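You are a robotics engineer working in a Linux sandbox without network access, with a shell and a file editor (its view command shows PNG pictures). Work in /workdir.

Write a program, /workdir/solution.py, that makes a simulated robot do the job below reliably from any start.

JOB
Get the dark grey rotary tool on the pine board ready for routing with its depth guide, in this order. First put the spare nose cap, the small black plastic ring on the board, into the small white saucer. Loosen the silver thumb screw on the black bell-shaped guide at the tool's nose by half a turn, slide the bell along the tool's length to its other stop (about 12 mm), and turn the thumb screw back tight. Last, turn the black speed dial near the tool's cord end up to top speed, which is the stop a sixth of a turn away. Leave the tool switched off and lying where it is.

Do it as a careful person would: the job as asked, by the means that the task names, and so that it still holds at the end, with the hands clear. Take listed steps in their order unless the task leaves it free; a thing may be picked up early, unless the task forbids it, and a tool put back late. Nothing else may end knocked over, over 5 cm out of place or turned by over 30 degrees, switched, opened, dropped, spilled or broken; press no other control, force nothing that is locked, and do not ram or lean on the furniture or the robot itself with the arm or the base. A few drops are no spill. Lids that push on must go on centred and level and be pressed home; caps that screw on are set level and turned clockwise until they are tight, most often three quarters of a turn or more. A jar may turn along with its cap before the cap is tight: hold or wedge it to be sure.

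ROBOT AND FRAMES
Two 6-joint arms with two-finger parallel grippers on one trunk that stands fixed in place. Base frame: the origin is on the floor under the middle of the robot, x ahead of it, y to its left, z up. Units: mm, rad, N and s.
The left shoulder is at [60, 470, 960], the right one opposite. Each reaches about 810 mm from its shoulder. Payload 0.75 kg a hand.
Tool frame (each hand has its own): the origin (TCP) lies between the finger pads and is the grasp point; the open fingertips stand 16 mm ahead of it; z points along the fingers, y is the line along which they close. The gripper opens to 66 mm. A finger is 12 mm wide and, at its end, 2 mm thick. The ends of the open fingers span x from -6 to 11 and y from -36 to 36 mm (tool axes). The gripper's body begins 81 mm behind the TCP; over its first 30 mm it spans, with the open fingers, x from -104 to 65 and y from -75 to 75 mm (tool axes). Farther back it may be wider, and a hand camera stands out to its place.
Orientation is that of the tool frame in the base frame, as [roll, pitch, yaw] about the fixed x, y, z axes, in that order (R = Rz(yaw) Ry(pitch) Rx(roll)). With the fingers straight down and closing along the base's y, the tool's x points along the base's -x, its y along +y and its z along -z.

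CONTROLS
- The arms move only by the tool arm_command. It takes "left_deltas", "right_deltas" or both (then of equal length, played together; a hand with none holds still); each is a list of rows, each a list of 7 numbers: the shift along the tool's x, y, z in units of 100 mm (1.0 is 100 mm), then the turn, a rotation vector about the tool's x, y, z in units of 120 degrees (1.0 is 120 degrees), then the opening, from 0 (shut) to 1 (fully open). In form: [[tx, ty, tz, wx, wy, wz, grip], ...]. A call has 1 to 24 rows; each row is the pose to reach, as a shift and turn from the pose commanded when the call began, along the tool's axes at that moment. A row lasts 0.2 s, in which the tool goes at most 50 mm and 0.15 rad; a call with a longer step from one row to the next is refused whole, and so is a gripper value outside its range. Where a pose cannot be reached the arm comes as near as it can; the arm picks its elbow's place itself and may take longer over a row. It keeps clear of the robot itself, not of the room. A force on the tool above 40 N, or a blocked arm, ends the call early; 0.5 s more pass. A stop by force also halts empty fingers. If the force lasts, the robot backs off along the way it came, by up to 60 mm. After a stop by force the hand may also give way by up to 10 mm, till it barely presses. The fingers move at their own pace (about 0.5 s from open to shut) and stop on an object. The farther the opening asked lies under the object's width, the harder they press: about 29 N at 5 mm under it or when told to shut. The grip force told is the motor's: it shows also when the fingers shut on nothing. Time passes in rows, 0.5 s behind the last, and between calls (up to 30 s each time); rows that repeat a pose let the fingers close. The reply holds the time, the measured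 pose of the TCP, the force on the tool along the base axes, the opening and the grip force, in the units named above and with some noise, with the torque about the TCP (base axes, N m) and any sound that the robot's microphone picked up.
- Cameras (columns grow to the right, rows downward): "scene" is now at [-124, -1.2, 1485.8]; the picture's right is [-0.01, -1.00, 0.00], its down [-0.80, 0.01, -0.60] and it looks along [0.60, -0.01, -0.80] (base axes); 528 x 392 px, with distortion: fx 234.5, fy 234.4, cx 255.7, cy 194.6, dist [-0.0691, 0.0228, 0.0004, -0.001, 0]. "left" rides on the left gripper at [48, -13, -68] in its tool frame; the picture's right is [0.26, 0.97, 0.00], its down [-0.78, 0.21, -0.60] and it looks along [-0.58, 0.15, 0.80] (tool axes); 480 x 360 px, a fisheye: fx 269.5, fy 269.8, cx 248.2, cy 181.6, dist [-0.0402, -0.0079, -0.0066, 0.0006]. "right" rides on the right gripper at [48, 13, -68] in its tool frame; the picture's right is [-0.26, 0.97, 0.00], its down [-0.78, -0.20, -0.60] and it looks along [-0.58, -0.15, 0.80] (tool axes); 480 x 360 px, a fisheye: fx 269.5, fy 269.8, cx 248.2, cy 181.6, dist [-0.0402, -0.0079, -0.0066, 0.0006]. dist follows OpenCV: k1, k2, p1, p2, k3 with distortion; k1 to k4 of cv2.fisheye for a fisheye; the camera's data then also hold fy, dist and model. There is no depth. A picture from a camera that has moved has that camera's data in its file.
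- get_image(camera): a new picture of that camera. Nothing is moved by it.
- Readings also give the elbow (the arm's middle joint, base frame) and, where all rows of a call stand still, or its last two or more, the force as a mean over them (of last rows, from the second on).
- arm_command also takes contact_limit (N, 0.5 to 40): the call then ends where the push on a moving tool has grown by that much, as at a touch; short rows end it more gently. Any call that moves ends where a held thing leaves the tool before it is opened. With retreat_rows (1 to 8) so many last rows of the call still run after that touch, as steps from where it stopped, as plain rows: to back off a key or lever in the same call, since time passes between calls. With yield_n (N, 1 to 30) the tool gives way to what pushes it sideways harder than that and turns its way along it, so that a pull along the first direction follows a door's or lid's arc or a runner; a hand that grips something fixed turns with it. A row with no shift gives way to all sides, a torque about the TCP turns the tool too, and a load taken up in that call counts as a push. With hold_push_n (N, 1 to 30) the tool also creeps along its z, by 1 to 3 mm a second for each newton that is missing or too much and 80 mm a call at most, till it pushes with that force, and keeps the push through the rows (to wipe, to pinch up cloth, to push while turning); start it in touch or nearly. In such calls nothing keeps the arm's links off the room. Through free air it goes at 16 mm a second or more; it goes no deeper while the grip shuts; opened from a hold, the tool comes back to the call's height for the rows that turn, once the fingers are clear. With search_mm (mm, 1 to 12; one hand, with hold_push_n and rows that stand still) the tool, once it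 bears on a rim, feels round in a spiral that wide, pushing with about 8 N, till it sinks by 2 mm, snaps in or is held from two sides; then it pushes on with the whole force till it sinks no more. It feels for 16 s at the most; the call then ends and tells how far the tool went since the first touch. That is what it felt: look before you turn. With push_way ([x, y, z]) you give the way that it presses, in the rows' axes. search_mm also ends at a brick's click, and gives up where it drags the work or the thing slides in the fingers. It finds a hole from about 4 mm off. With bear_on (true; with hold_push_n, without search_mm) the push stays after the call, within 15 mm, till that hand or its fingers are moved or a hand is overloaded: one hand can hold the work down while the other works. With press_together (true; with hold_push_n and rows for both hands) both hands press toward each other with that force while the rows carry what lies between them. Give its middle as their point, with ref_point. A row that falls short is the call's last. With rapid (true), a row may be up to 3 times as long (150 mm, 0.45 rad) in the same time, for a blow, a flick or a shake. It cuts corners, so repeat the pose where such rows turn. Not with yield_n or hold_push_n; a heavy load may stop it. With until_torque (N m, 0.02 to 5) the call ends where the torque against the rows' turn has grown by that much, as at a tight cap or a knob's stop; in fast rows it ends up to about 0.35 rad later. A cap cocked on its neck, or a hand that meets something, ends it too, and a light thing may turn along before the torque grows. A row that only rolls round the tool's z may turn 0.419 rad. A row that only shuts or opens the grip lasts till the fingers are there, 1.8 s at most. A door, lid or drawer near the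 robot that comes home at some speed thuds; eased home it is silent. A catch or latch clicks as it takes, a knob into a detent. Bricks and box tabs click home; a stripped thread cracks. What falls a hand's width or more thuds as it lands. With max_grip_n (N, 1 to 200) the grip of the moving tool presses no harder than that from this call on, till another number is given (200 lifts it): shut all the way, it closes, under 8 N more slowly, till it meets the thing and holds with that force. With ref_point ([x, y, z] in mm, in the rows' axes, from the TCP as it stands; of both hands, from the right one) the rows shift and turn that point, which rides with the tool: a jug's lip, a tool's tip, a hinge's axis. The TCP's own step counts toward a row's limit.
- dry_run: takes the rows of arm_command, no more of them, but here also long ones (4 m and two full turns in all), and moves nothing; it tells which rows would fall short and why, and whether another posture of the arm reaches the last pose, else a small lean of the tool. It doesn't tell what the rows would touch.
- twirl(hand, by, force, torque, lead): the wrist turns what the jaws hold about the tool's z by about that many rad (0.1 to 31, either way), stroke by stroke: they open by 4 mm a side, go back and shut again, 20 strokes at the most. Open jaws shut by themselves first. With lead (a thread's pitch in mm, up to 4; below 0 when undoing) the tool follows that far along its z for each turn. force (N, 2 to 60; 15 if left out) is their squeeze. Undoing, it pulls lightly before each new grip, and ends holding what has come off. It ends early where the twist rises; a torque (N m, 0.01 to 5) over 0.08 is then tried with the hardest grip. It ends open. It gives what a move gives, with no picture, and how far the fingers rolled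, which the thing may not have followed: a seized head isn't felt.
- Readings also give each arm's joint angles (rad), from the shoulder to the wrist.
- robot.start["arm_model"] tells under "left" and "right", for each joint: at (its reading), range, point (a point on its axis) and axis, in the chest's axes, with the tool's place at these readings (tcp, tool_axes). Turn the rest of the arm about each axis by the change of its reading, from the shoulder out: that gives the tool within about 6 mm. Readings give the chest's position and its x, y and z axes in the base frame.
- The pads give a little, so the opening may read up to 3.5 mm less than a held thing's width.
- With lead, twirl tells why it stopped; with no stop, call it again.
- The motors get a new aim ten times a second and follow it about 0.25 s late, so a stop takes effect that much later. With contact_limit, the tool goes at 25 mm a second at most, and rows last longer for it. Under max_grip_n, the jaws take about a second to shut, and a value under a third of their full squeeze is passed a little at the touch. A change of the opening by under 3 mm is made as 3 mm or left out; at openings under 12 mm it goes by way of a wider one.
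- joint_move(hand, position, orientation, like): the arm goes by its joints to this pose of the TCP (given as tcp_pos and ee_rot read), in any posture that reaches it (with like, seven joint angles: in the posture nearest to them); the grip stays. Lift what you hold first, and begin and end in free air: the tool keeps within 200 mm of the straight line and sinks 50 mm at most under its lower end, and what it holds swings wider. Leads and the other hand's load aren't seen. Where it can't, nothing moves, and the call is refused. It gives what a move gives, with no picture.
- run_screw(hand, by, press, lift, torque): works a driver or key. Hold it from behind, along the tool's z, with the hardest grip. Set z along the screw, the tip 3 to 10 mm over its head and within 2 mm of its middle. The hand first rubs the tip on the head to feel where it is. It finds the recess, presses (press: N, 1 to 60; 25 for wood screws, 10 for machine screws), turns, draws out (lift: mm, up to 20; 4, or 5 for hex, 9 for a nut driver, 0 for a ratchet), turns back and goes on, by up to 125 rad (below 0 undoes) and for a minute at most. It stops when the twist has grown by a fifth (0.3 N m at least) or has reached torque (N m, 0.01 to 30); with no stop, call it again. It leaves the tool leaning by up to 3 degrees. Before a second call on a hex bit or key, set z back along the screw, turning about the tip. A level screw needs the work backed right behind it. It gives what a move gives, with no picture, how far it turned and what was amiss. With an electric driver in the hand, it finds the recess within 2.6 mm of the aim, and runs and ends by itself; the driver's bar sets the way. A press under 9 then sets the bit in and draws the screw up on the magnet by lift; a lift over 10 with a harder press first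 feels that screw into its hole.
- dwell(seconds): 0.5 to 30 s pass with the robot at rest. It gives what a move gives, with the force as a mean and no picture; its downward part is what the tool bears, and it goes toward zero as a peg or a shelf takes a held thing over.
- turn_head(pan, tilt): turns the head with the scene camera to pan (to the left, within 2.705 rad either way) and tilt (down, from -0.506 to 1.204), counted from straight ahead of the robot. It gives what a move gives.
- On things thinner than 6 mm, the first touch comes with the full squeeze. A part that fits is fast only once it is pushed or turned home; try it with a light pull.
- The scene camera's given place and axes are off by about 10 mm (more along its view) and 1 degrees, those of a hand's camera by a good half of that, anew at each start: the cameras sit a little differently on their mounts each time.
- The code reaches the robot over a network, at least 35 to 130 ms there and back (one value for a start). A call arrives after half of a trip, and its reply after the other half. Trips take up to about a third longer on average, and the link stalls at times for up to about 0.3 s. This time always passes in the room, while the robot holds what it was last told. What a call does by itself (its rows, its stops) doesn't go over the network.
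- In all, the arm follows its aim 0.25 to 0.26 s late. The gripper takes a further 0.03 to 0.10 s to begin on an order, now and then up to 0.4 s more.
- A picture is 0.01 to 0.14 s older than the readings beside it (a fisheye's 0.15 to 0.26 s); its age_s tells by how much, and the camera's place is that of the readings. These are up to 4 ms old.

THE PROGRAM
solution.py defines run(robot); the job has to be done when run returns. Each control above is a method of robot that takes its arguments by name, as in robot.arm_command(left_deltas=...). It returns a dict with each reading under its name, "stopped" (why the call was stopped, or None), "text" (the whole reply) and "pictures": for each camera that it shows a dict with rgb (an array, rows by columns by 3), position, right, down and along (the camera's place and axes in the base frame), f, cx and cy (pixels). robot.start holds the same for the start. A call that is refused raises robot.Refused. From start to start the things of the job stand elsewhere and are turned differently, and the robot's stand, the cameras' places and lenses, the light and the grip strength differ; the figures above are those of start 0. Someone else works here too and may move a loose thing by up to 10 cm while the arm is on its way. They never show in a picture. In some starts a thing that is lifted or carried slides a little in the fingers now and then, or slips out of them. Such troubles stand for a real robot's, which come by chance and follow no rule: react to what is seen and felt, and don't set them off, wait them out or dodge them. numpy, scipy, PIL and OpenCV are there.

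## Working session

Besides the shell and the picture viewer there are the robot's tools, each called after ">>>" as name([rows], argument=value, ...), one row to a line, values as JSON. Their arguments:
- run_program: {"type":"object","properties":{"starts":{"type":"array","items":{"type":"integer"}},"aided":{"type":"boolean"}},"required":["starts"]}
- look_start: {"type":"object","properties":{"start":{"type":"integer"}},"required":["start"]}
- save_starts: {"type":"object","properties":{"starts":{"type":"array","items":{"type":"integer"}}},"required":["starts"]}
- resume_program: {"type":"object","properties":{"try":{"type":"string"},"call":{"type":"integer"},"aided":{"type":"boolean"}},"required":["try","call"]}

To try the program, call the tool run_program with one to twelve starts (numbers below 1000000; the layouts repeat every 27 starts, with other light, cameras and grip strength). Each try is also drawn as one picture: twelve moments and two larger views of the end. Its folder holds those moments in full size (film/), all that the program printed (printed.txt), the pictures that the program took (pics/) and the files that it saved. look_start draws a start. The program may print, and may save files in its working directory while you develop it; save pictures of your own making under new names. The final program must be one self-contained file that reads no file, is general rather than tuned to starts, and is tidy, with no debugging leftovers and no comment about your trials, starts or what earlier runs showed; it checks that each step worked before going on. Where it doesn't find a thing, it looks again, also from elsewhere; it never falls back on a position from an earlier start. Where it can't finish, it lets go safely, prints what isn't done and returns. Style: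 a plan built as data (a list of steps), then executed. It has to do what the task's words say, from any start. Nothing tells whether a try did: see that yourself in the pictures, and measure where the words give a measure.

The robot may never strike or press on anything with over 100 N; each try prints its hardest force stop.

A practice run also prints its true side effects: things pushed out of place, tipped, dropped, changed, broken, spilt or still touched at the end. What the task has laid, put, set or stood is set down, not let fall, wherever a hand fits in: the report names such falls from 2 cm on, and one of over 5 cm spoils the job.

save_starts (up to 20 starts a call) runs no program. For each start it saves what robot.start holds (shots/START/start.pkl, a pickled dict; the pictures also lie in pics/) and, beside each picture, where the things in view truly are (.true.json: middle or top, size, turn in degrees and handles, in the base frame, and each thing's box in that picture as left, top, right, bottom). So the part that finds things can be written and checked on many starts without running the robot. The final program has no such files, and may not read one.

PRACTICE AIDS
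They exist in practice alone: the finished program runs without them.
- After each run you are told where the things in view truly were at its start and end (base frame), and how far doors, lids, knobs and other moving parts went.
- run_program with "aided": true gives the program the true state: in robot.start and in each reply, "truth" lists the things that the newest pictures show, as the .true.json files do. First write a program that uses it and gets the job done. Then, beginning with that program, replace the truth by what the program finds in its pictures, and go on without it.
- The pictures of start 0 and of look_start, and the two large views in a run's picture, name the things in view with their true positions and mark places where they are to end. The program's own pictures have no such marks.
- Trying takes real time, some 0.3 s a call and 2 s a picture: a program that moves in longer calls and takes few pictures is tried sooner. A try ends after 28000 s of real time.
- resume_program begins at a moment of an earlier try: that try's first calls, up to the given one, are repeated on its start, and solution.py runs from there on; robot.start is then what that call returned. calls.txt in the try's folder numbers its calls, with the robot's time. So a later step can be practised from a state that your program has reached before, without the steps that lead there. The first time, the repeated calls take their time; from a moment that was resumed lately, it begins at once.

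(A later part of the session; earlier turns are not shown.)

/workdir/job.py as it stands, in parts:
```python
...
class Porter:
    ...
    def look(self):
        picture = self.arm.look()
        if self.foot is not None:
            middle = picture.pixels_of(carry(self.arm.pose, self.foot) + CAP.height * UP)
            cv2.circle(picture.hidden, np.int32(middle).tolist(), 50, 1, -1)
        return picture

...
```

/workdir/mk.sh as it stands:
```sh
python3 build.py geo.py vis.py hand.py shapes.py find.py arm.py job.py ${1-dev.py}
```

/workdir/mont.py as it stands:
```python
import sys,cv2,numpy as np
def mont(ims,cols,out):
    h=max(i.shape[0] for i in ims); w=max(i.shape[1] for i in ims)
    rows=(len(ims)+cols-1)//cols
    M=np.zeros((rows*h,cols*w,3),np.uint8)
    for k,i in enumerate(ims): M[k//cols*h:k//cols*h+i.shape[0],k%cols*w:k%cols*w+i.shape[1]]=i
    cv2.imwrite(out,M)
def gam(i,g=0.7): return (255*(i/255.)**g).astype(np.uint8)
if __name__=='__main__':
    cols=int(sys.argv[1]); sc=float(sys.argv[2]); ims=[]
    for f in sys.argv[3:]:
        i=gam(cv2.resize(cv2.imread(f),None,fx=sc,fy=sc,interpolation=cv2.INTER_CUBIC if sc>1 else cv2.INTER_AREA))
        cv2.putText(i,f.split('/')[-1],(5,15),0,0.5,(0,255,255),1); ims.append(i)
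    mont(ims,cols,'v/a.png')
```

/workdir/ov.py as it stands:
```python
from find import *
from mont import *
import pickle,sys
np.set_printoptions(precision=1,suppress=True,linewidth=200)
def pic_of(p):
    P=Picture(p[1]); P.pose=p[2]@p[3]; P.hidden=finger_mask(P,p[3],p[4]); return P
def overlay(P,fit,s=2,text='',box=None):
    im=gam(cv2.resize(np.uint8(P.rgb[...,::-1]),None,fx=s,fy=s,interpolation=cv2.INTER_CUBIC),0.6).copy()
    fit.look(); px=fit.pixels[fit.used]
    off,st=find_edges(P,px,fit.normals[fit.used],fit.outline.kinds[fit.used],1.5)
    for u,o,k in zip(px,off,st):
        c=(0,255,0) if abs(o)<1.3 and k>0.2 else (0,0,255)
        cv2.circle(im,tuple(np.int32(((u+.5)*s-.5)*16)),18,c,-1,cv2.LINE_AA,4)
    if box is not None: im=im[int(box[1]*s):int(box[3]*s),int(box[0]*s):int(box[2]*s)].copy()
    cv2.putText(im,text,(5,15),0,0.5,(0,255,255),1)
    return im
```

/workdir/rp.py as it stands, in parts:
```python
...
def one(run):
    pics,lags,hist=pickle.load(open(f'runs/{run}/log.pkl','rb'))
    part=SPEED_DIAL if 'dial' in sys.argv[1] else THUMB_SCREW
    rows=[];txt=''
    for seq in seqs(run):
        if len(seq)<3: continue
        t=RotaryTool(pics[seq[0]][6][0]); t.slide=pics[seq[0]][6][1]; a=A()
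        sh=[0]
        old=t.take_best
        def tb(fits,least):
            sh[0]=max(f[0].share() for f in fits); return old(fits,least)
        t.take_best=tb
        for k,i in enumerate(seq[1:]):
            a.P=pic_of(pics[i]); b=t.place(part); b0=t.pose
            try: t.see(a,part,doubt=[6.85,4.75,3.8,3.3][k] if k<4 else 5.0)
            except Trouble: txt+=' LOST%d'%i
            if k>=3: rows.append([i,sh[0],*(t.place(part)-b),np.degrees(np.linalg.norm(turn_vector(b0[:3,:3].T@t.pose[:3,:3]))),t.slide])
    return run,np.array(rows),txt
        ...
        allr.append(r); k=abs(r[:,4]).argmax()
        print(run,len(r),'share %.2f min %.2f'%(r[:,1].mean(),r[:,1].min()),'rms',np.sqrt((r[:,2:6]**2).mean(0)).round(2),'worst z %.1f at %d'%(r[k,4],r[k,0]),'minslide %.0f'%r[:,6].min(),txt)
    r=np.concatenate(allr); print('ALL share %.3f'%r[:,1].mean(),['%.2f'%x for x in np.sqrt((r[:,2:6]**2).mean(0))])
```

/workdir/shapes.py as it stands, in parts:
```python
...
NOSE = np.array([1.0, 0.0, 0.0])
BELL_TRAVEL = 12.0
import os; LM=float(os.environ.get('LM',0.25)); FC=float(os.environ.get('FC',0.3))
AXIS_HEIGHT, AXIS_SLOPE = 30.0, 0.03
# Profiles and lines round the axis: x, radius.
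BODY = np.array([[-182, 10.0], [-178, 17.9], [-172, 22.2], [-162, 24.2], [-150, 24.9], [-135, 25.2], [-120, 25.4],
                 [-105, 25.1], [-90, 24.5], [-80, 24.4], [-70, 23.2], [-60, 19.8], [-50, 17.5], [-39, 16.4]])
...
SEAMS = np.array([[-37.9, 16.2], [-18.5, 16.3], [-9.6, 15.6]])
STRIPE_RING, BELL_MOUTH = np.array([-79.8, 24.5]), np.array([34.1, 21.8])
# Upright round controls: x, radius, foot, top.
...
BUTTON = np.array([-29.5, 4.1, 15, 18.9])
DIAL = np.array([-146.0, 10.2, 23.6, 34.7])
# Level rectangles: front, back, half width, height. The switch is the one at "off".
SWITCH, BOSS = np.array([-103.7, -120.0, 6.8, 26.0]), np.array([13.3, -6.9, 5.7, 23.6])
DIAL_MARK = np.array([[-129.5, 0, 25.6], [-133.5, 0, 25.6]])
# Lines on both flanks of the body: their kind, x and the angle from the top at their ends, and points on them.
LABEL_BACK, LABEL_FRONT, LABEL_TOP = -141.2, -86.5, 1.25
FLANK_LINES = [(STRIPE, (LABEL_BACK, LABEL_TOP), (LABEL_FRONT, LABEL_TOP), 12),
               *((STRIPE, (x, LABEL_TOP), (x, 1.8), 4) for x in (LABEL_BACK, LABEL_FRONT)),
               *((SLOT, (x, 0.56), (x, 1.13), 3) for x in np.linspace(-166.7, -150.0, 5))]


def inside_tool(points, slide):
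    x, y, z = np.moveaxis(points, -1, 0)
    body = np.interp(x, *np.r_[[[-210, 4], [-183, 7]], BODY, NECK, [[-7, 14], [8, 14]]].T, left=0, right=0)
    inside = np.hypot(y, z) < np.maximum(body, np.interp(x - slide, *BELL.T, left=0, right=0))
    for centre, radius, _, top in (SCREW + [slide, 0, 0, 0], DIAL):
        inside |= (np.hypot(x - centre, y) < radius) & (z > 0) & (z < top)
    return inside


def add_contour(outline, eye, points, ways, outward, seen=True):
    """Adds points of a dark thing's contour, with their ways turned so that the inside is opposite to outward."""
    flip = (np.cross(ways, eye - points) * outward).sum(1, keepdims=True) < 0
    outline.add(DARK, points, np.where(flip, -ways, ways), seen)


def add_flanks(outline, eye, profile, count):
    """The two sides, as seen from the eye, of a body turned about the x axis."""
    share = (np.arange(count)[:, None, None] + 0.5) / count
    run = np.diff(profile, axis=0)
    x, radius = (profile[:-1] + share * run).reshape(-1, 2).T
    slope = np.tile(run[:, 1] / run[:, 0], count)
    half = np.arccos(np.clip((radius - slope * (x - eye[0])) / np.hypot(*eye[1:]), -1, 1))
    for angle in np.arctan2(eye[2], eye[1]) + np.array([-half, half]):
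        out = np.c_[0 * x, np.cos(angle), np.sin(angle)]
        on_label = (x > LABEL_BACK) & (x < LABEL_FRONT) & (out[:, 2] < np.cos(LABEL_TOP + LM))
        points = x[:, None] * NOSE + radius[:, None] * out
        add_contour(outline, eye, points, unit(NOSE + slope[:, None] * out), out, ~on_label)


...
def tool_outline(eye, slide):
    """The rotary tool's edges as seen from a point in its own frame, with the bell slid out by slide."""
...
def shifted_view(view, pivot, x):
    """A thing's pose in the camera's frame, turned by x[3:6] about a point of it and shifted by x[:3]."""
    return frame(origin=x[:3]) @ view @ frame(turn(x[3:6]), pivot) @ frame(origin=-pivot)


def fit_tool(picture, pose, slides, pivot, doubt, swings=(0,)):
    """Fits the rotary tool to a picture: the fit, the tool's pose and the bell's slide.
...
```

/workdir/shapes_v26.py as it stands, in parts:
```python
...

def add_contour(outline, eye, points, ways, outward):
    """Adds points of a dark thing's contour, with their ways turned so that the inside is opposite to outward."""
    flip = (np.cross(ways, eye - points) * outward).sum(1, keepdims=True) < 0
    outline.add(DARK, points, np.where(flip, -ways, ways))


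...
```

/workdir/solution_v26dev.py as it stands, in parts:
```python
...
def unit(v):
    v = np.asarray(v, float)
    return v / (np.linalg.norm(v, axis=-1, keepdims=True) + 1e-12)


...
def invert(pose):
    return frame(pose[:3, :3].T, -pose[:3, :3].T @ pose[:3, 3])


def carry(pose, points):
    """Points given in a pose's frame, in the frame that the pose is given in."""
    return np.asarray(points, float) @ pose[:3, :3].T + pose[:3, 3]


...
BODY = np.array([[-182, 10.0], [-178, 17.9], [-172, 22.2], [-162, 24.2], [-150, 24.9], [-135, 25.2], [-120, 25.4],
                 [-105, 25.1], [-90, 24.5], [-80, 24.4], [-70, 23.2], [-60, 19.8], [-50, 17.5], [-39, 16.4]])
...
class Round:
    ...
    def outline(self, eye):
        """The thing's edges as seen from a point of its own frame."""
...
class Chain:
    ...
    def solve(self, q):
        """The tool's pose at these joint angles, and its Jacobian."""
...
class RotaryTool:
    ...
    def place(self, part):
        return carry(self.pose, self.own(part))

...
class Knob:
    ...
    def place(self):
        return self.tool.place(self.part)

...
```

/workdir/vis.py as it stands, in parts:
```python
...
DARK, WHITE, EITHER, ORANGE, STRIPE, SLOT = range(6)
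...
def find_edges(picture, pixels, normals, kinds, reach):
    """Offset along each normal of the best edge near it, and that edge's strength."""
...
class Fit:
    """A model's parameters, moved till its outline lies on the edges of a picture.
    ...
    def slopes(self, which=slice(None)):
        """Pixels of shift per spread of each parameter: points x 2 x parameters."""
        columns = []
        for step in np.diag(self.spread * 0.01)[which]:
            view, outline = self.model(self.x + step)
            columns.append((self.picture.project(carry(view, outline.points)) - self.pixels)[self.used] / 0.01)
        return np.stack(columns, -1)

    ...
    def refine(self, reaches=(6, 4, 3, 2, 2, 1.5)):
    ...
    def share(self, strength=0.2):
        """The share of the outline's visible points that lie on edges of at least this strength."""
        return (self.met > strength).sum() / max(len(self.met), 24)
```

View /workdir/v/a.png

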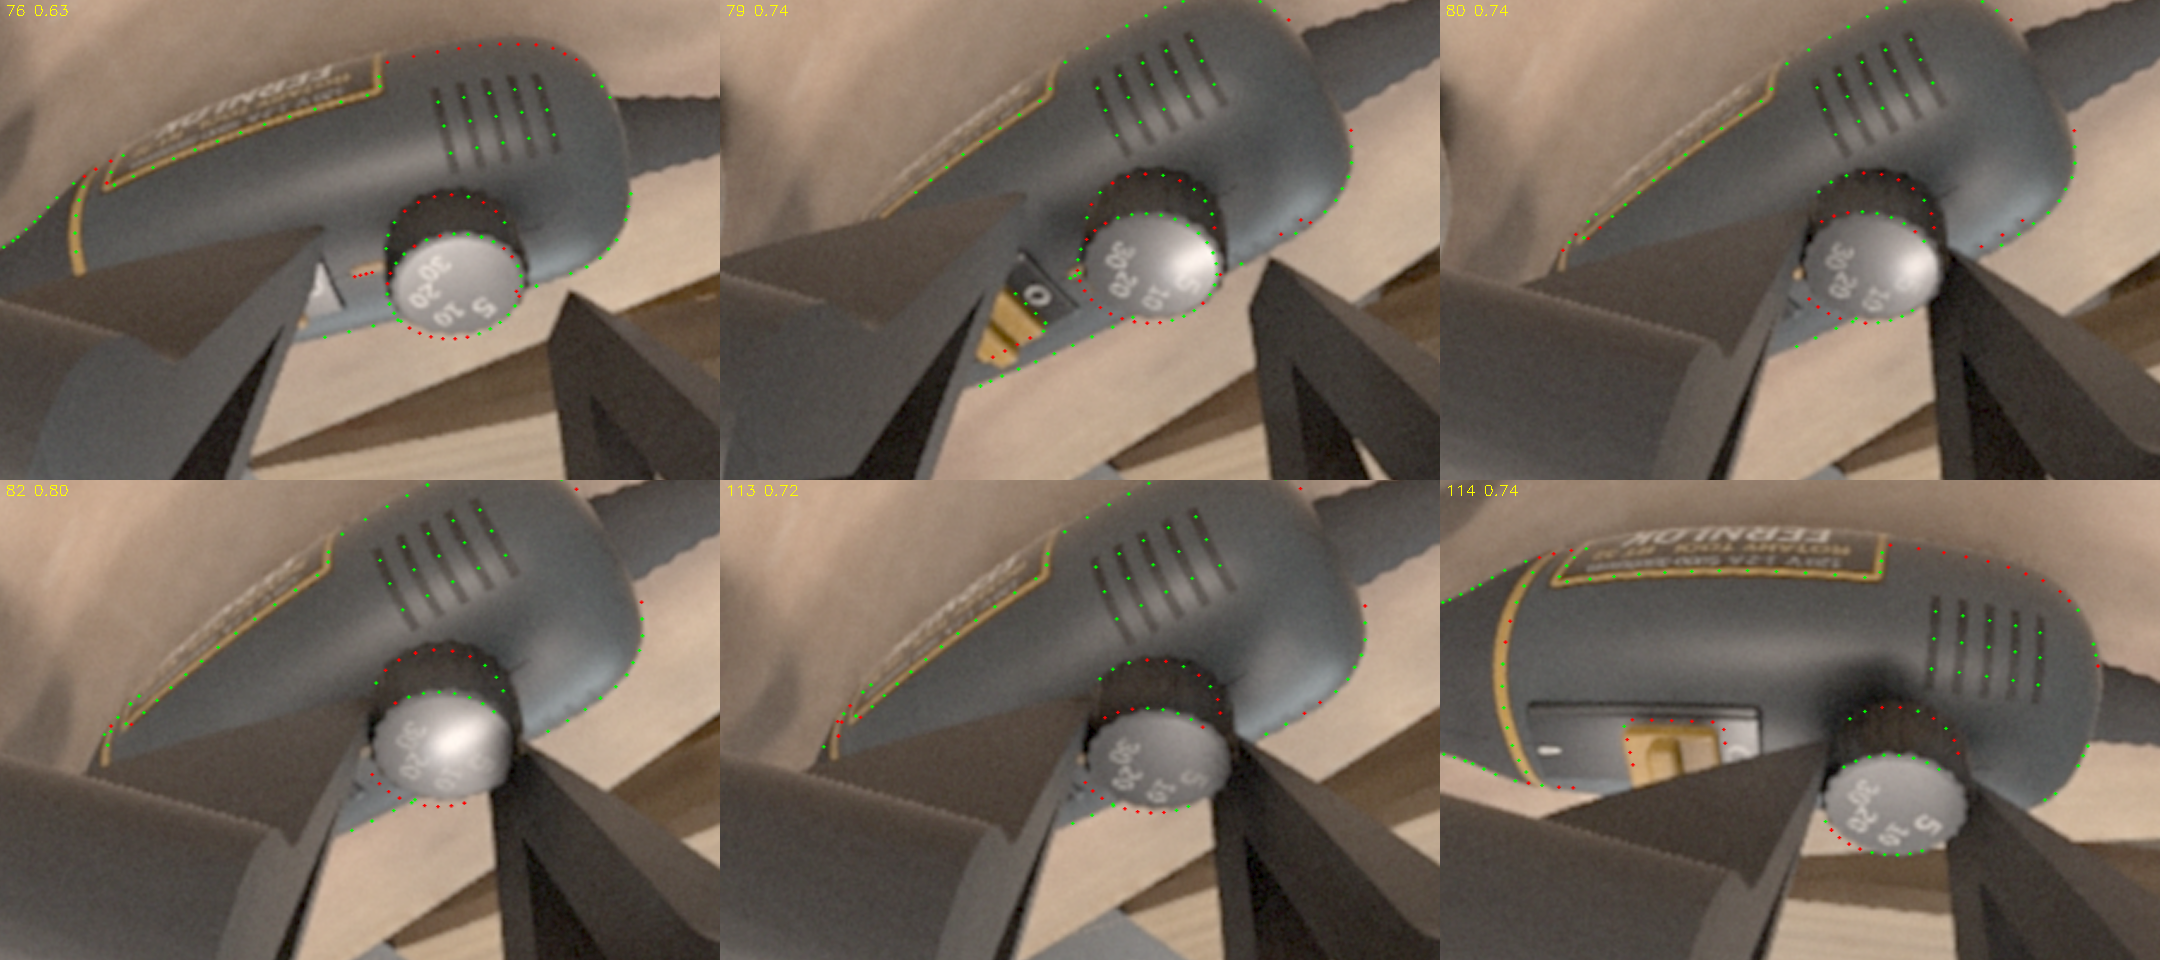

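```bash
cd /workdir; cat > rf.py <<'EOF'
import sys,pickle,re
from ov import *
import shapes
from job import *
def seqs(run,key):
    out=[];on=False
    for l in open(f'runs/{run}/printed.txt'):
        if l.startswith('=='): on=key in l
        m=re.match(r'  see (\d+)',l)
        if m and on: out.append(int(m.group(1)))
    return out
items=[]
for run in sys.argv[1:]:
    pics,lags,hist=pickle.load(open(f'runs/{run}/log.pkl','rb'))
    for i in seqs(run,'dial')[1:14:2]+seqs(run,'body')[2:5:2]+seqs(run,'loosen')[1:8:3]:
        p=pics[i]; P=pic_of(p); sl=p[5]['depth guide bell']['now']; piv=np.array([-100,0,20.])
        f,pose,s=fit_tool(P,p[6][0],[sl],piv,6)
        items.append([P,pose,sl])
print(len(items))
names=['back','front','top','v0','v1','dx','dr','df','dt','m0','mz','sf','sb','sw','sh','rx','rr']
x0=np.array([-141.2,-86.5,1.25,-166.7,-150,*DIAL,-129.5,25.6,*SWITCH,*STRIPE_RING])
sp=np.array([1,1,.05,1,1,1,1,1,1,1,1,1,1,1,1,1,1.])
def setp(x):
    b,f,t,v0,v1=x[:5]
    shapes.FLANK_LINES[:]=[(STRIPE,(b,t),(f,t),12),*((STRIPE,(q,t),(q,1.8),4) for q in (b,f)),*((SLOT,(q,.56),(q,1.13),3) for q in np.linspace(v0,v1,5))]
    DIAL[:]=x[5:9]; DIAL_MARK[:,2]=x[10]; SWITCH[:]=x[11:15]; STRIPE_RING[:]=x[15:17]
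x=x0.copy(); piv=np.array([-100,0,20.])
for it in range(5):
    H=np.diag(1/sp**2)*0.3; g=H@(x0-x); shs=[]
    for item in items:
        P,pose,sl=item; view=invert(P.pose)@pose
        def model(y):
            setp(x+y[6:]); m=shifted_view(view,piv,y); return m,tool_outline(invert(m)[:3,3],sl)
        def model6(y): return model(np.r_[y,0*x])
        f=Fit(P,model6,np.zeros(6),[5]*3+[.05]*3).refine((3,2,2)); shs.append(f.share())
        item[1]=P.pose@model6(f.x)[0]; view=model6(f.x)[0]
        F=Fit(P,model,np.zeros(6+len(x)),np.r_[[5]*3+[.05]*3,sp]); F.look()
        n=F.normals[F.used]; off,st=find_edges(P,F.pixels[F.used],n,F.outline.kinds[F.used],2.5)
        J=np.einsum('ni,nip->np',n,F.slopes())/F.spread
        w=0.4*st**2/(1+(off/1.5)**2)**2
        A=(J.T*w)@J; b=(J.T*w)@off; A[:6,:6]+=np.diag(1/F.spread[:6]**2)
        K=A[6:,:6]@np.linalg.inv(A[:6,:6]); H+=A[6:,6:]-K@A[:6,6:]; g+=b[6:]-K@b[:6]
    x=x+1.5*np.linalg.solve(H,g); print(it,'%.3f'%np.mean(shs),{n:round(float(v),2) for n,v in zip(names,x)},flush=True)
EOF
time python3 rf.py 024_start29 024_start33 024_start36 024_start38 026_start17 026_start32 026_start40 026_start42
```

```text
96
0 0.745 {'back': -141.26, 'front': -87.76, 'top': 1.23, 'v0': -166.69, 'v1': -150.23, 'dx': -146.55, 'dr': 10.14, 'df': 22.31, 'dt': 34.32, 'm0': -129.5, 'mz': 24.6, 'sf': -103.77, 'sb': -120.26, 'sw': 6.76, 'sh': 26.01, 'rx': -80.06, 'rr': 24.36}
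1 0.783 {'back': -141.57, 'front': -88.25, 'top': 1.22, 'v0': -166.83, 'v1': -150.46, 'dx': -147.07, 'dr': 10.0, 'df': 21.19, 'dt': 34.15, 'm0': -129.5, 'mz': 24.52, 'sf': -104.04, 'sb': -120.52, 'sw': 6.74, 'sh': 26.05, 'rx': -80.32, 'rr': 24.24}
2 0.811 {'back': -141.73, 'front': -88.5, 'top': 1.22, 'v0': -166.91, 'v1': -150.62, 'dx': -147.34, 'dr': 9.9, 'df': 21.12, 'dt': 34.04, 'm0': -129.5, 'mz': 24.41, 'sf': -104.17, 'sb': -120.66, 'sw': 6.75, 'sh': 26.12, 'rx': -80.46, 'rr': 24.15}
3 0.821 {'back': -141.81, 'front': -88.61, 'top': 1.22, 'v0': -166.95, 'v1': -150.69, 'dx': -147.49, 'dr': 9.86, 'df': 20.98, 'dt': 33.96, 'm0': -129.5, 'mz': 24.33, 'sf': -104.25, 'sb': -120.74, 'sw': 6.76, 'sh': 26.19, 'rx': -80.53, 'rr': 24.09}
4 0.821 {'back': -141.85, 'front': -88.66, 'top': 1.22, 'v0': -166.97, 'v1': -150.73, 'dx': -147.56, 'dr': 9.84, 'df': 20.94, 'dt': 33.93, 'm0': -129.5, 'mz': 24.31, 'sf': -104.3, 'sb': -120.79, 'sw': 6.77, 'sh': 26.27, 'rx': -80.58, 'rr': 24.06}
real	1m35.959s
user	1m32.914s
sys	0m0.995s
```

```bash
cd /workdir; python3 - <<'EOF'
s=open('rf.py').read()
s=s.replace("'rx','rr']","'rx','rr','mx']+['b%d'%v for v in BODY[:,0]]+['ex']")
s=s.replace("x0=np.array([-141.2,-86.5,1.25,-166.7,-150,*DIAL,-129.5,25.6,*SWITCH,*STRIPE_RING])","x0=np.array([-141.8,-88.6,1.22,-167,-150.7,-147.5,9.85,21,34,-129.5,24.4,-104.3,-120.8,6.8,26.2,-80.6,24.1,0,*BODY[:,1],0]); B0=BODY.copy()")
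s=s.replace("sp=np.array([1,1,.05,1,1,1,1,1,1,1,1,1,1,1,1,1,1.])","sp=np.array([1,1,.05,1,1,1,1,1,1,1,1,1,1,1,1,1,1.,1]+[.3]*len(BODY)+[1])")
s=s.replace("STRIPE_RING[:]=x[15:17]","STRIPE_RING[:]=x[15:17]; BODY[:,1]=x[18:-1]; BODY[:3,0]=B0[:3,0]+x[-1]")
open('rf.py','w').write(s)
EOF
time python3 rf.py 024_start29 024_start33 024_start36 024_start38 026_start17 026_start32 026_start40 026_start42 024_start31 024_start39 026_start41 026_start43
```

```text
144
0 0.816 {'back': -141.78, 'front': -88.55, 'top': 1.21, 'v0': -166.98, 'v1': -150.65, 'dx': -147.44, 'dr': 9.9, 'df': 21.15, 'dt': 34.27, 'm0': -129.5, 'mz': 24.51, 'sf': -103.98, 'sb': -120.53, 'sw': 6.85, 'sh': 26.47, 'rx': -80.4, 'rr': 24.29, 'mx': 0.0, 'b-182': 9.01, 'b-178': 18.1, 'b-172': 22.53, 'b-162': 24.61, 'b-150': 25.11, 'b-135': 25.56, 'b-120': 25.58, 'b-105': 25.4, 'b-90': 24.98, 'b-80': 24.36, 'b-70': 23.03, 'b-60': 19.62, 'b-50': 17.52, 'b-39': 16.56, 'ex': -0.2}
1 0.827 {'back': -141.75, 'front': -88.51, 'top': 1.21, 'v0': -166.98, 'v1': -150.6, 'dx': -147.42, 'dr': 9.91, 'df': 21.13, 'dt': 34.32, 'm0': -129.5, 'mz': 24.51, 'sf': -103.92, 'sb': -120.46, 'sw': 6.88, 'sh': 26.55, 'rx': -80.32, 'rr': 24.35, 'mx': 0.0, 'b-182': 8.69, 'b-178': 18.13, 'b-172': 22.54, 'b-162': 24.67, 'b-150': 25.14, 'b-135': 25.69, 'b-120': 25.73, 'b-105': 25.53, 'b-90': 25.16, 'b-80': 24.32, 'b-70': 23.01, 'b-60': 19.63, 'b-50': 17.52, 'b-39': 16.5, 'ex': -0.27}
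2 0.827 {'back': -141.71, 'front': -88.47, 'top': 1.2, 'v0': -166.95, 'v1': -150.56, 'dx': -147.38, 'dr': 9.92, 'df': 21.09, 'dt': 34.36, 'm0': -129.5, 'mz': 24.54, 'sf': -103.87, 'sb': -120.41, 'sw': 6.89, 'sh': 26.58, 'rx': -80.28, 'rr': 24.38, 'mx': 0.0, 'b-182': 8.61, 'b-178': 18.13, 'b-172': 22.56, 'b-162': 24.69, 'b-150': 25.17, 'b-135': 25.76, 'b-120': 25.79, 'b-105': 25.62, 'b-90': 25.26, 'b-80': 24.29, 'b-70': 23.01, 'b-60': 19.63, 'b-50': 17.52, 'b-39': 16.53, 'ex': -0.27}
3 0.825 {'back': -141.69, 'front': -88.44, 'top': 1.2, 'v0': -166.93, 'v1': -150.53, 'dx': -147.36, 'dr': 9.92, 'df': 21.1, 'dt': 34.38, 'm0': -129.5, 'mz': 24.54, 'sf': -103.84, 'sb': -120.38, 'sw': 6.9, 'sh': 26.59, 'rx': -80.26, 'rr': 24.39, 'mx': 0.0, 'b-182': 8.56, 'b-178': 18.13, 'b-172': 22.56, 'b-162': 24.71, 'b-150': 25.18, 'b-135': 25.79, 'b-120': 25.82, 'b-105': 25.66, 'b-90': 25.31, 'b-80': 24.27, 'b-70': 23.01, 'b-60': 19.64, 'b-50': 17.52, 'b-39': 16.52, 'ex': -0.28}
4 0.825 {'back': -141.69, 'front': -88.43, 'top': 1.2, 'v0': -166.93, 'v1': -150.53, 'dx': -147.35, 'dr': 9.92, 'df': 21.11, 'dt': 34.39, 'm0': -129.5, 'mz': 24.55, 'sf': -103.82, 'sb': -120.37, 'sw': 6.9, 'sh': 26.59, 'rx': -80.26, 'rr': 24.4, 'mx': 0.0, 'b-182': 8.55, 'b-178': 18.13, 'b-172': 22.56, 'b-162': 24.71, 'b-150': 25.18, 'b-135': 25.81, 'b-120': 25.84, 'b-105': 25.69, 'b-90': 25.33, 'b-80': 24.27, 'b-70': 23.01, 'b-60': 19.64, 'b-50': 17.52, 'b-39': 16.52, 'ex': -0.28}
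real	2m35.320s
user	2m33.937s
sys	0m1.121s
```

```bash
cd /workdir; python3 - <<'EOF'
s=open('shapes.py').read()
a=s.index('BODY = np.array'); b=s.index('NECK = ')
s=s[:a]+'''BODY = np.array([[-182, 9.0], [-178, 18.0], [-172, 22.5], [-162, 24.7], [-150, 25.2], [-135, 25.7], [-120, 25.8],
                 [-105, 25.6], [-90, 25.2], [-80, 24.3], [-70, 23.0], [-60, 19.6], [-50, 17.5], [-39, 16.5]])
'''+s[b:]
s=s.replace("np.array([-79.8, 24.5])","np.array([-80.3, 24.4])")
s=s.replace("DIAL = np.array([-146.0, 10.2, 23.6, 34.7])","DIAL = np.array([-147.4, 9.9, 21.1, 34.4])")
s=s.replace("np.array([-103.7, -120.0, 6.8, 26.0])","np.array([-103.8, -120.4, 6.9, 26.6])")
s=s.replace("[[-129.5, 0, 25.6], [-133.5, 0, 25.6]]","[[-130.5, 0, 24.6], [-134.5, 0, 24.6]]")
s=s.replace("-141.2, -86.5, 1.25","-141.7, -88.4, 1.2").replace("np.linspace(-166.7, -150.0, 5)","np.linspace(-166.9, -150.5, 5)")
open('shapes.py','w').write(s)
s=open('rp.py').read()
s=s.replace("t.slide])","t.slide,*(carry(invert(pics[i][2]),t.place(part)) if abs(pics[i][4]-part.width+1)<1.5 else [np.nan]*3)])")
s=s.replace("r[:,6].min(),txt)","r[:,6].min(),'inhand',np.nanmean(r[:,7:],0),np.nanstd(r[:,7:],0),txt)")
s=s.replace("(r[:,2:6]**2).mean(0))])\n","(r[:,2:6]**2).mean(0))],np.nanmean(r[:,7:],0).tolist(),np.nanstd(r[:,7:],0).tolist())\n")
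open('rp.py','w').write(s)
EOF
R=$(ls runs | grep -E '^02[46]_'); python3 rp.py dial $R; for lm in 0.15 0.45 2; do echo LM $lm; LM=$lm python3 rp.py dial $R | tail -1; done; for fc in 0.2 0.4; do echo FC $fc; FC=$fc python3 rp.py dial $R | tail -1; done
```

```text
024_start29 17 share 0.82 min 0.75 rms [1.4 0.6 0.4 1. ] worst z 0.6 at 85 minslide 12 inhand [ 5.8  0.3 11.7] [1.6 0.2 0.8] 
024_start31 12 share 0.86 min 0.80 rms [0.5 0.6 0.7 0.5] worst z 1.1 at 86 minslide 12 inhand [ 5.2  0.3 13.7] [0.4 0.1 0.3] 
024_start33 12 share 0.91 min 0.87 rms [0.9 2.1 0.9 0.8] worst z 1.6 at 80 minslide 12 inhand [ 4.8  0.1 11.9] [0.3 0.2 0.5] 
024_start35 12 share 0.84 min 0.73 rms [0.5 0.7 1.  0.5] worst z 1.9 at 87 minslide 11 inhand [ 4.3  0.3 12.4] [0.5 0.1 0.2] 
024_start36 12 share 0.89 min 0.86 rms [1.4 0.8 1.  0.4] worst z -1.6 at 82 minslide 12 inhand [ 5.6  0.1 12.5] [0.3 0.1 0.5] 
024_start38 15 share 0.87 min 0.80 rms [2.9 0.6 0.8 0.7] worst z 1.7 at 90 minslide 12 inhand [ 6.1  0.3 12. ] [1.  0.1 0.8] 
024_start39 12 share 0.86 min 0.80 rms [1.3 1.2 0.4 0.7] worst z 0.8 at 81 minslide 12 inhand [ 5.5  0.3 12.8] [0.9 0.2 0.8] 
026_start17 12 share 0.89 min 0.84 rms [0.6 0.7 0.9 0.4] worst z 1.7 at 86 minslide 12 inhand [ 5.3  0.  12.6] [1.  0.1 0.2] 
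026_start32 12 share 0.88 min 0.82 rms [2.3 1.  2.  0.7] worst z 3.4 at 84 minslide 12 inhand [ 6.7  0.2 12.6] [0.3 0.1 0.2] 
026_start40 31 share 0.88 min 0.81 rms [2.1 0.4 1.  0.8] worst z 2.3 at 117 minslide 12 inhand [ 4.8  0.2 12.3] [1.5 0.2 1.5] 
026_start41 12 share 0.87 min 0.72 rms [1.3 0.8 0.3 0.5] worst z 0.6 at 88 minslide 6 inhand [ 5.3  0.3 11.2] [0.6 0.1 0.1] 
026_start42 12 share 0.88 min 0.82 rms [0.8 1.4 0.4 0.7] worst z 0.9 at 85 minslide 12 inhand [ 5.5  0.  12.2] [0.5 0.1 0.2] 
026_start43 12 share 0.86 min 0.79 rms [0.6 0.7 0.8 0.5] worst z 1.5 at 86 minslide 12 inhand [ 6.   0.  12.9] [1.2 0.1 0.4] 
ALL share 0.870 ['1.58', '0.94', '0.92', '0.68'] [5.43653773751212, 0.20432198154204584, 12.339900939508599] [1.1479955867588165, 0.1859968392718819, 0.9350866512704883]
LM 0.15
ALL share 0.870 ['1.58', '0.94', '0.92', '0.68'] [5.43653773751212, 0.20432198154204584, 12.339900939508599] [1.1479955867588165, 0.1859968392718819, 0.9350866512704883]
LM 0.45
ALL share 0.870 ['1.58', '0.94', '0.92', '0.68'] [5.43653773751212, 0.20432198154204584, 12.339900939508599] [1.1479955867588165, 0.1859968392718819, 0.9350866512704883]
LM 2
ALL share 0.858 ['1.58', '0.94', '0.91', '0.69'] [5.427913498645162, 0.19882874319075938, 12.358074982076237] [1.149225893750777, 0.19031130507460156, 0.9363671369380886]
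FC 0.2
ALL share 0.867 ['1.59', '0.94', '0.92', '0.68'] [5.432720930610731, 0.2035596655877465, 12.347490245838962] [1.1478624470263574, 0.18603042844335965, 0.9337226133027]
FC 0.4
ALL share 0.870 ['1.58', '0.94', '0.92', '0.67'] [5.4420910386075745, 0.20583197112589277, 12.327264518910736] [1.1449871854512357, 0.18567126673688453, 0.9365175383223999]
```

```bash
cd /workdir; python3 - <<'EOF'
s=open('shapes.py').read()
s=s.replace("import os; LM=float(os.environ.get('LM',0.25)); FC=float(os.environ.get('FC',0.3))\n","")
s=s.replace("> FC","> 0.3")
s=s.replace('''        on_label = (x > LABEL_BACK) & (x < LABEL_FRONT) & (out[:, 2] < np.cos(LABEL_TOP + LM))
        points = x[:, None] * NOSE + radius[:, None] * out
        add_contour(outline, eye, points, unit(NOSE + slope[:, None] * out), out, ~on_label)
''','''        add_contour(outline, eye, x[:, None] * NOSE + radius[:, None] * out, unit(NOSE + slope[:, None] * out), out)
''')
s=s.replace("def add_contour(outline, eye, points, ways, outward, seen=True):","def add_contour(outline, eye, points, ways, outward):").replace("np.where(flip, -ways, ways), seen)","np.where(flip, -ways, ways))")
a=s.index("# Lines on both flanks"); b=s.index("\n\ndef inside_tool")
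s=s[:a]+'''# The label's border and the vents, on both flanks: the kind of line, x and the angle from the top at each of its
# ends, and how many points it gets.
FLANK_LINES = [(STRIPE, (-141.7, 1.2), (-88.4, 1.2), 12), *((STRIPE, (x, 1.2), (x, 1.8), 4) for x in (-141.7, -88.4)),
               *((SLOT, (x, 0.56), (x, 1.13), 3) for x in np.linspace(-166.9, -150.5, 5))]
'''+s[b:]
open('shapes.py','w').write(s)
EOF
R=$(ls runs | grep -E '^02[46]_'); python3 rp.py 'loosen' $R; cp shapes.py shapes_new.py; cp shapes_v26.py shapes.py; python3 rp.py loosen $R; cp shapes_new.py shapes.py
```

```text
024_start29 22 share 0.79 min 0.75 rms [0.9 0.5 1.  1. ] worst z -2.2 at 34 minslide 0 inhand [ 4.4 -0.3 13.8] [0.7 0.3 0.6] 
024_start31 22 share 0.75 min 0.71 rms [2.  1.  1.2 1. ] worst z 2.0 at 27 minslide 0 inhand [ 5.3 -0.6 13.8] [0.7 0.1 0.4] 
024_start32 35 share 0.66 min 0.47 rms [5.7 5.2 2.5 1.3] worst z 4.9 at 92 minslide 0 inhand [ 6.9 -3.5 13.4] [0.9 0.2 0.9] 
024_start33 22 share 0.81 min 0.73 rms [1.5 1.5 1.5 0.6] worst z 2.7 at 27 minslide 0 inhand [ 4.  -0.4 14.1] [0.9 0.2 0.5] 
024_start35 22 share 0.79 min 0.75 rms [0.6 4.  3.4 1.1] worst z 7.2 at 33 minslide 0 inhand [ 4.2 -0.5 13.7] [0.8 0.1 0.6] 
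024_start36 22 share 0.74 min 0.70 rms [0.9 0.4 0.5 1.1] worst z -1.0 at 42 minslide 0 inhand [ 4.8 -0.3 13.7] [0.8 0.1 0.6] 
024_start38 22 share 0.75 min 0.70 rms [0.8 1.4 3.1 0.8] worst z 5.2 at 39 minslide 0 inhand [ 4.9 -0.4 13.7] [1.4 0.1 0.3] 
024_start39 22 share 0.76 min 0.70 rms [0.7 2.9 3.7 1.3] worst z -5.6 at 35 minslide 0 inhand [ 4.2 -0.6 13.5] [0.8 0.2 0.5] 
026_start17 22 share 0.76 min 0.71 rms [2.6 1.4 6.5 1.1] worst z 10.8 at 25 minslide 0 inhand [ 5.5 -0.5 13.2] [0.7 0.1 0.8] 
026_start32 22 share 0.73 min 0.66 rms [5.2 2.1 2.7 1.4] worst z -4.2 at 27 minslide 0 inhand [ 5.4 -0.5 13.2] [1.1 0.1 0.6] 
026_start40 22 share 0.76 min 0.71 rms [0.4 1.2 0.6 0.9] worst z 1.5 at 39 minslide 0 inhand [ 4.2 -0.5 13.8] [0.8 0.1 0.5] 
026_start41 22 share 0.76 min 0.69 rms [0.8 0.4 1.6 1.4] worst z 3.2 at 35 minslide 0 inhand [ 4.4 -0.5 14. ] [0.5 0.1 0.5] 
026_start42 22 share 0.73 min 0.68 rms [1.2 5.1 6.8 1.5] worst z -10.1 at 33 minslide 0 inhand [ 3.4 -0.7 13.3] [0.5 0.3 0.5] 
026_start43 22 share 0.77 min 0.72 rms [1.8 0.5 3.6 0.8] worst z 7.9 at 27 minslide 0 inhand [ 4.9 -0.5 13.7] [1.  0.1 0.7] 
ALL share 0.751 ['2.62', '2.70', '3.33', '1.12'] [4.746917326274181, -0.6838179465260388, 13.650997038143016] [1.1748993362121074, 0.7778235106537192, 0.6433935692048334]
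024_start29 22 share 0.80 min 0.76 rms [0.9 0.4 1.  1. ] worst z -2.2 at 34 minslide 0 inhand [ 4.4 -0.4 13.9] [0.7 0.3 0.6] 
024_start31 22 share 0.76 min 0.72 rms [1.9 0.9 1.2 0.9] worst z 2.2 at 27 minslide 0 inhand [ 5.3 -0.4 13.7] [0.7 0.1 0.4] 
024_start32 35 share 0.68 min 0.51 rms [5.7 4.9 2.6 1.2] worst z 4.9 at 39 minslide 0 inhand [ 6.6 -3.  13.6] [1.3 1.3 1.1] 
024_start33 22 share 0.81 min 0.75 rms [1.5 1.4 1.5 0.8] worst z 2.8 at 27 minslide 0 inhand [ 4.  -0.4 14.1] [0.9 0.2 0.5] 
024_start35 22 share 0.79 min 0.74 rms [0.6 3.9 3.2 0.7] worst z 7.1 at 33 minslide 0 inhand [ 4.2 -0.4 13.6] [0.8 0.1 0.5] 
024_start36 22 share 0.73 min 0.68 rms [0.8 0.4 0.6 1.2] worst z -1.1 at 42 minslide 0 inhand [ 4.9 -0.2 13.6] [0.8 0.1 0.6] 
024_start38 22 share 0.78 min 0.74 rms [0.7 1.5 3.1 0.8] worst z 5.2 at 39 minslide 0 inhand [ 4.9 -0.3 13.6] [1.4 0.1 0.3] 
024_start39 22 share 0.78 min 0.70 rms [0.7 2.9 3.6 1.1] worst z -5.6 at 35 minslide 0 inhand [ 4.3 -0.5 13.5] [0.8 0.3 0.5] 
026_start17 22 share 0.79 min 0.76 rms [2.5 1.4 6.5 1.1] worst z 10.9 at 25 minslide 0 inhand [ 5.5 -0.4 13.2] [0.7 0.1 0.8] 
026_start32 22 share 0.75 min 0.69 rms [5.2 2.1 2.7 1.2] worst z -4.2 at 27 minslide 0 inhand [ 5.4 -0.4 13.2] [1.1 0.1 0.6] 
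026_start40 22 share 0.76 min 0.70 rms [0.4 1.2 0.5 0.7] worst z 1.4 at 39 minslide 0 inhand [ 4.3 -0.5 13.6] [0.8 0.1 0.5] 
026_start41 22 share 0.76 min 0.71 rms [0.7 0.5 1.6 1.3] worst z -3.3 at 36 minslide 0 inhand [ 4.5 -0.3 14. ] [0.5 0.1 0.5] 
026_start42 22 share 0.74 min 0.69 rms [1.3 5.  6.8 1.3] worst z -10.0 at 33 minslide 0 inhand [ 3.5 -0.7 13.3] [0.5 0.4 0.5] 
026_start43 22 share 0.79 min 0.72 rms [1.8 0.5 3.6 0.9] worst z 7.9 at 27 minslide 0 inhand [ 4.9 -0.3 13.7] [1.  0.1 0.7] 
ALL share 0.763 ['2.60', '2.63', '3.33', '1.03'] [4.75391191435569, -0.5642170486974649, 13.604890201101497] [1.1603805345621807, 0.7551029057023954, 0.6530299556976038]
```

```bash
cd /workdir; awk '/== loosen/{f=1} /== slide/{f=0} f' runs/026_start42/printed.txt | cut -c1-200; awk '/== loosen/{f=1} /== slide/{f=0} f' runs/026_start17/printed.txt | cut -c1-200 | head -30
```

```text
== loosen the thumb screw
  peaks 18 ['0.83', '0.75', '0.67', '0.61'] max 0.83
  see 18r sh 0.74/0.38/0.39/0.47 sl 0.7 d 15.7 1.8 
  see 19r sh 0.71 sl 0.0 d 7.9 0.7 
  see 20r sh 0.72 sl 0.2 d 2.6 0.3 
  see 21r sh 0.75 sl 0.3 d 1.2 0.8 
  see 22r sh 0.74 sl 0.3 d 0.7 0.3 
  see 23r sh 0.74 sl 0.6 d 0.4 0.2 
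> slide 0.6 t 133.9 | screw 0.0 510 26 838 bell -0.0 dial 120.0 yaw -180.0
  see 24r sh 0.78 sl 0.0 d 11.6 1.8 
  see 25r sh 0.76 sl 0.3 d 12.3 1.4 
  trim True 1 elbow 0.98 lean 35 z [-16.    0.1] [ 0.9 -0.2  0.1]
  see 26r sh 0.75 sl 0.0 d 2.4 0.4 
> held True gap 13.4 miss [1.6 0.3 1.6] ang -26 t 146.8 | screw 0.1 511 26 838 bell 0.0 dial 120.0 yaw -180.0
  see 27r sh 0.75 sl 0.0 d 12.0 2.0 
> held True gap 13.1 miss [ 1.3 -0.2  1.5] ang 26 t 151.7 | screw 39.9 511 27 838 bell 0.0 dial 120.0 yaw -179.0
  see 28r sh 0.75 sl 0.0 d 0.6 0.3 
  see 29r sh 0.75 sl 0.2 d 12.1 1.3 
  trim True 1 elbow 1.00 lean 36 z [-18.3   1.2] [ 0.2 -0.3  1.2]
  see 30r sh 0.73 sl 0.0 d 2.8 0.5 
> held True gap 13.4 miss [1.7 0.4 1.4] ang -26 t 160.8 | screw 40.8 512 27 838 bell 0.0 dial 120.0 yaw -179.0
  see 31r sh 0.75 sl 0.0 d 12.4 2.0 
> held True gap 13.4 miss [ 1.  -0.2  1.6] ang 26 t 165.7 | screw 85.9 512 27 838 bell 0.0 dial 120.0 yaw -179.0
  see 32r sh 0.73 sl 0.0 d 0.3 0.2 
  see 33r sh 0.75 sl 0.3 d 12.4 1.9 
  trim True 1 elbow 1.02 lean 37 z [-16.6   0.2] [ 0.3 -0.4  0.2]
  see 34r sh 0.71 sl 0.1 d 2.3 0.6 
> held True gap 13.4 miss [1.6 0.2 0.7] ang -26 t 174.7 | screw 86.4 512 27 838 bell 0.0 dial 120.0 yaw -179.0
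  see 35r sh 0.78 sl 0.0 d 12.4 1.8 
> held True gap 13.1 miss [ 1.1 -0.   0.6] ang 26 t 179.8 | screw 143.1 512 26 838 bell 0.3 dial 120.0 yaw -179.0
  see 36r sh 0.70 sl 0.0 d 0.3 0.2 
  see 37r sh 0.78 sl 0.4 d 12.4 1.6 
  trim True 1 elbow 1.01 lean 37 z [-16.7  -0.3] [-0.5 -0.4 -0.3]
  see 38r sh 0.74 sl 0.0 d 2.3 0.4 
> held True gap 13.4 miss [1.6 0.3 1. ] ang -26 t 189.1 | screw 143.0 512 27 838 bell -0.0 dial 120.0 yaw -179.0
  see 39r sh 0.77 sl 0.0 d 12.4 2.1 
> held True gap 13.1 miss [1.2 0.1 0.8] ang 26 t 194.2 | screw 180.0 512 26 838 bell 0.3 dial 120.0 yaw -179.0
  see 40r sh 0.70 sl 0.0 d 0.4 0.2 
  see 41r sh 0.76 sl 0.4 d 12.2 1.5 
  trim True 1 elbow 1.01 lean 37 z [-18.2   0.2] [-0.6 -0.5  0.2]
  see 42r sh 0.73 sl 0.6 d 2.7 0.4 
> held True gap 13.4 miss [1.9 0.5 0.9] ang -26 t 203.3 | screw 179.9 512 27 838 bell 0.6 dial 120.0 yaw -179.0
  see 43r sh 0.72 sl 0.0 d 12.5 2.1 
> held True gap 13.1 miss [1.2 0.6 0.8] ang 26 t 208.1 | screw 180.0 513 26 838 bell 0.8 dial 120.0 yaw -179.0
> end t 208.1 | screw 180.0 513 26 838 bell 0.8 dial 120.0 yaw -179.0
== loosen the thumb screw
  peaks 18 ['0.91', '0.84', '0.57'] max 0.91
  see 18r sh 0.76/0.76/0.41/0.40 sl 0.0 d 13.5 5.9 
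  see 19r sh 0.70 sl 0.0 d 4.2 1.4 
  see 20r sh 0.79 sl 0.3 d 2.2 0.9 
  see 21r sh 0.78 sl 0.3 d 1.4 0.8 
  see 22r sh 0.82 sl 0.3 d 0.7 0.3 
  see 23r sh 0.80 sl 0.5 d 0.3 0.2 
> slide 0.5 t 128.0 | screw 0.0 560 27 838 bell 0.0 dial 120.0 yaw -180.0
  see 24r sh 0.80 sl 0.2 d 9.9 0.8 
  see 25r sh 0.76 sl 0.2 d 11.3 1.1 
  trim True 2 elbow 0.69 lean 46 z [2.7 2.4 1.1] [ 1.  -0.4  1.1]
  see 26r sh 0.76 sl 0.1 d 0.8 0.4 
> held True gap 13.6 miss [ 0.4 -0.3  0.4] ang -26 t 142.2 | screw 0.6 558 25 838 bell 0.0 dial 120.0 yaw 180.0
  see 27r sh 0.83 sl 0.0 d 6.7 2.2 
> held True gap 13.6 miss [ 0.  -1.2  0.7] ang 26 t 147.2 | screw 49.1 561 26 842 bell 0.0 dial 120.0 yaw -180.0
  see 28r sh 0.78 sl 0.1 d 5.1 1.3 
  see 29r sh 0.77 sl 0.2 d 11.2 1.0 
  trim True 1 elbow 0.71 lean 46 z [3.  1.1] [ 0.7 -0.3  1.1]
  see 30r sh 0.75 sl 0.2 d 1.3 0.2 
> held True gap 13.2 miss [ 0.3 -0.4  0.8] ang -26 t 156.4 | screw 52.3 560 26 839 bell 0.0 dial 120.0 yaw 180.0
  see 31r sh 0.79 sl 0.0 d 9.9 1.7 
> held True gap 13.2 miss [ 0.1 -0.8  1. ] ang 26 t 161.3 | screw 104.4 560 26 841 bell 0.2 dial 120.0 yaw 180.0
  see 32r sh 0.79 sl 0.2 d 2.7 0.9 
  see 33r sh 0.78 sl 0.3 d 11.3 1.2 
  trim True 1 elbow 0.71 lean 46 z [-0.4  1.4] [ 0.6 -0.2  1.4]
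  see 34r sh 0.75 sl 2.5 d 0.4 0.3 
> held True gap 13.6 miss [-0.6 -0.5  0.7] ang -26 t 170.6 | screw 104.3 560 24 838 bell 2.5 dial 120.0 yaw 180.0
  see 35r sh 0.83 sl 2.4 d 9.6 1.8 
> held True gap 13.6 miss [ 0.  -1.3  0.9] ang 26 t 175.7 | screw 150.4 560 24 840 bell 2.8 dial 120.0 yaw 180.0
```

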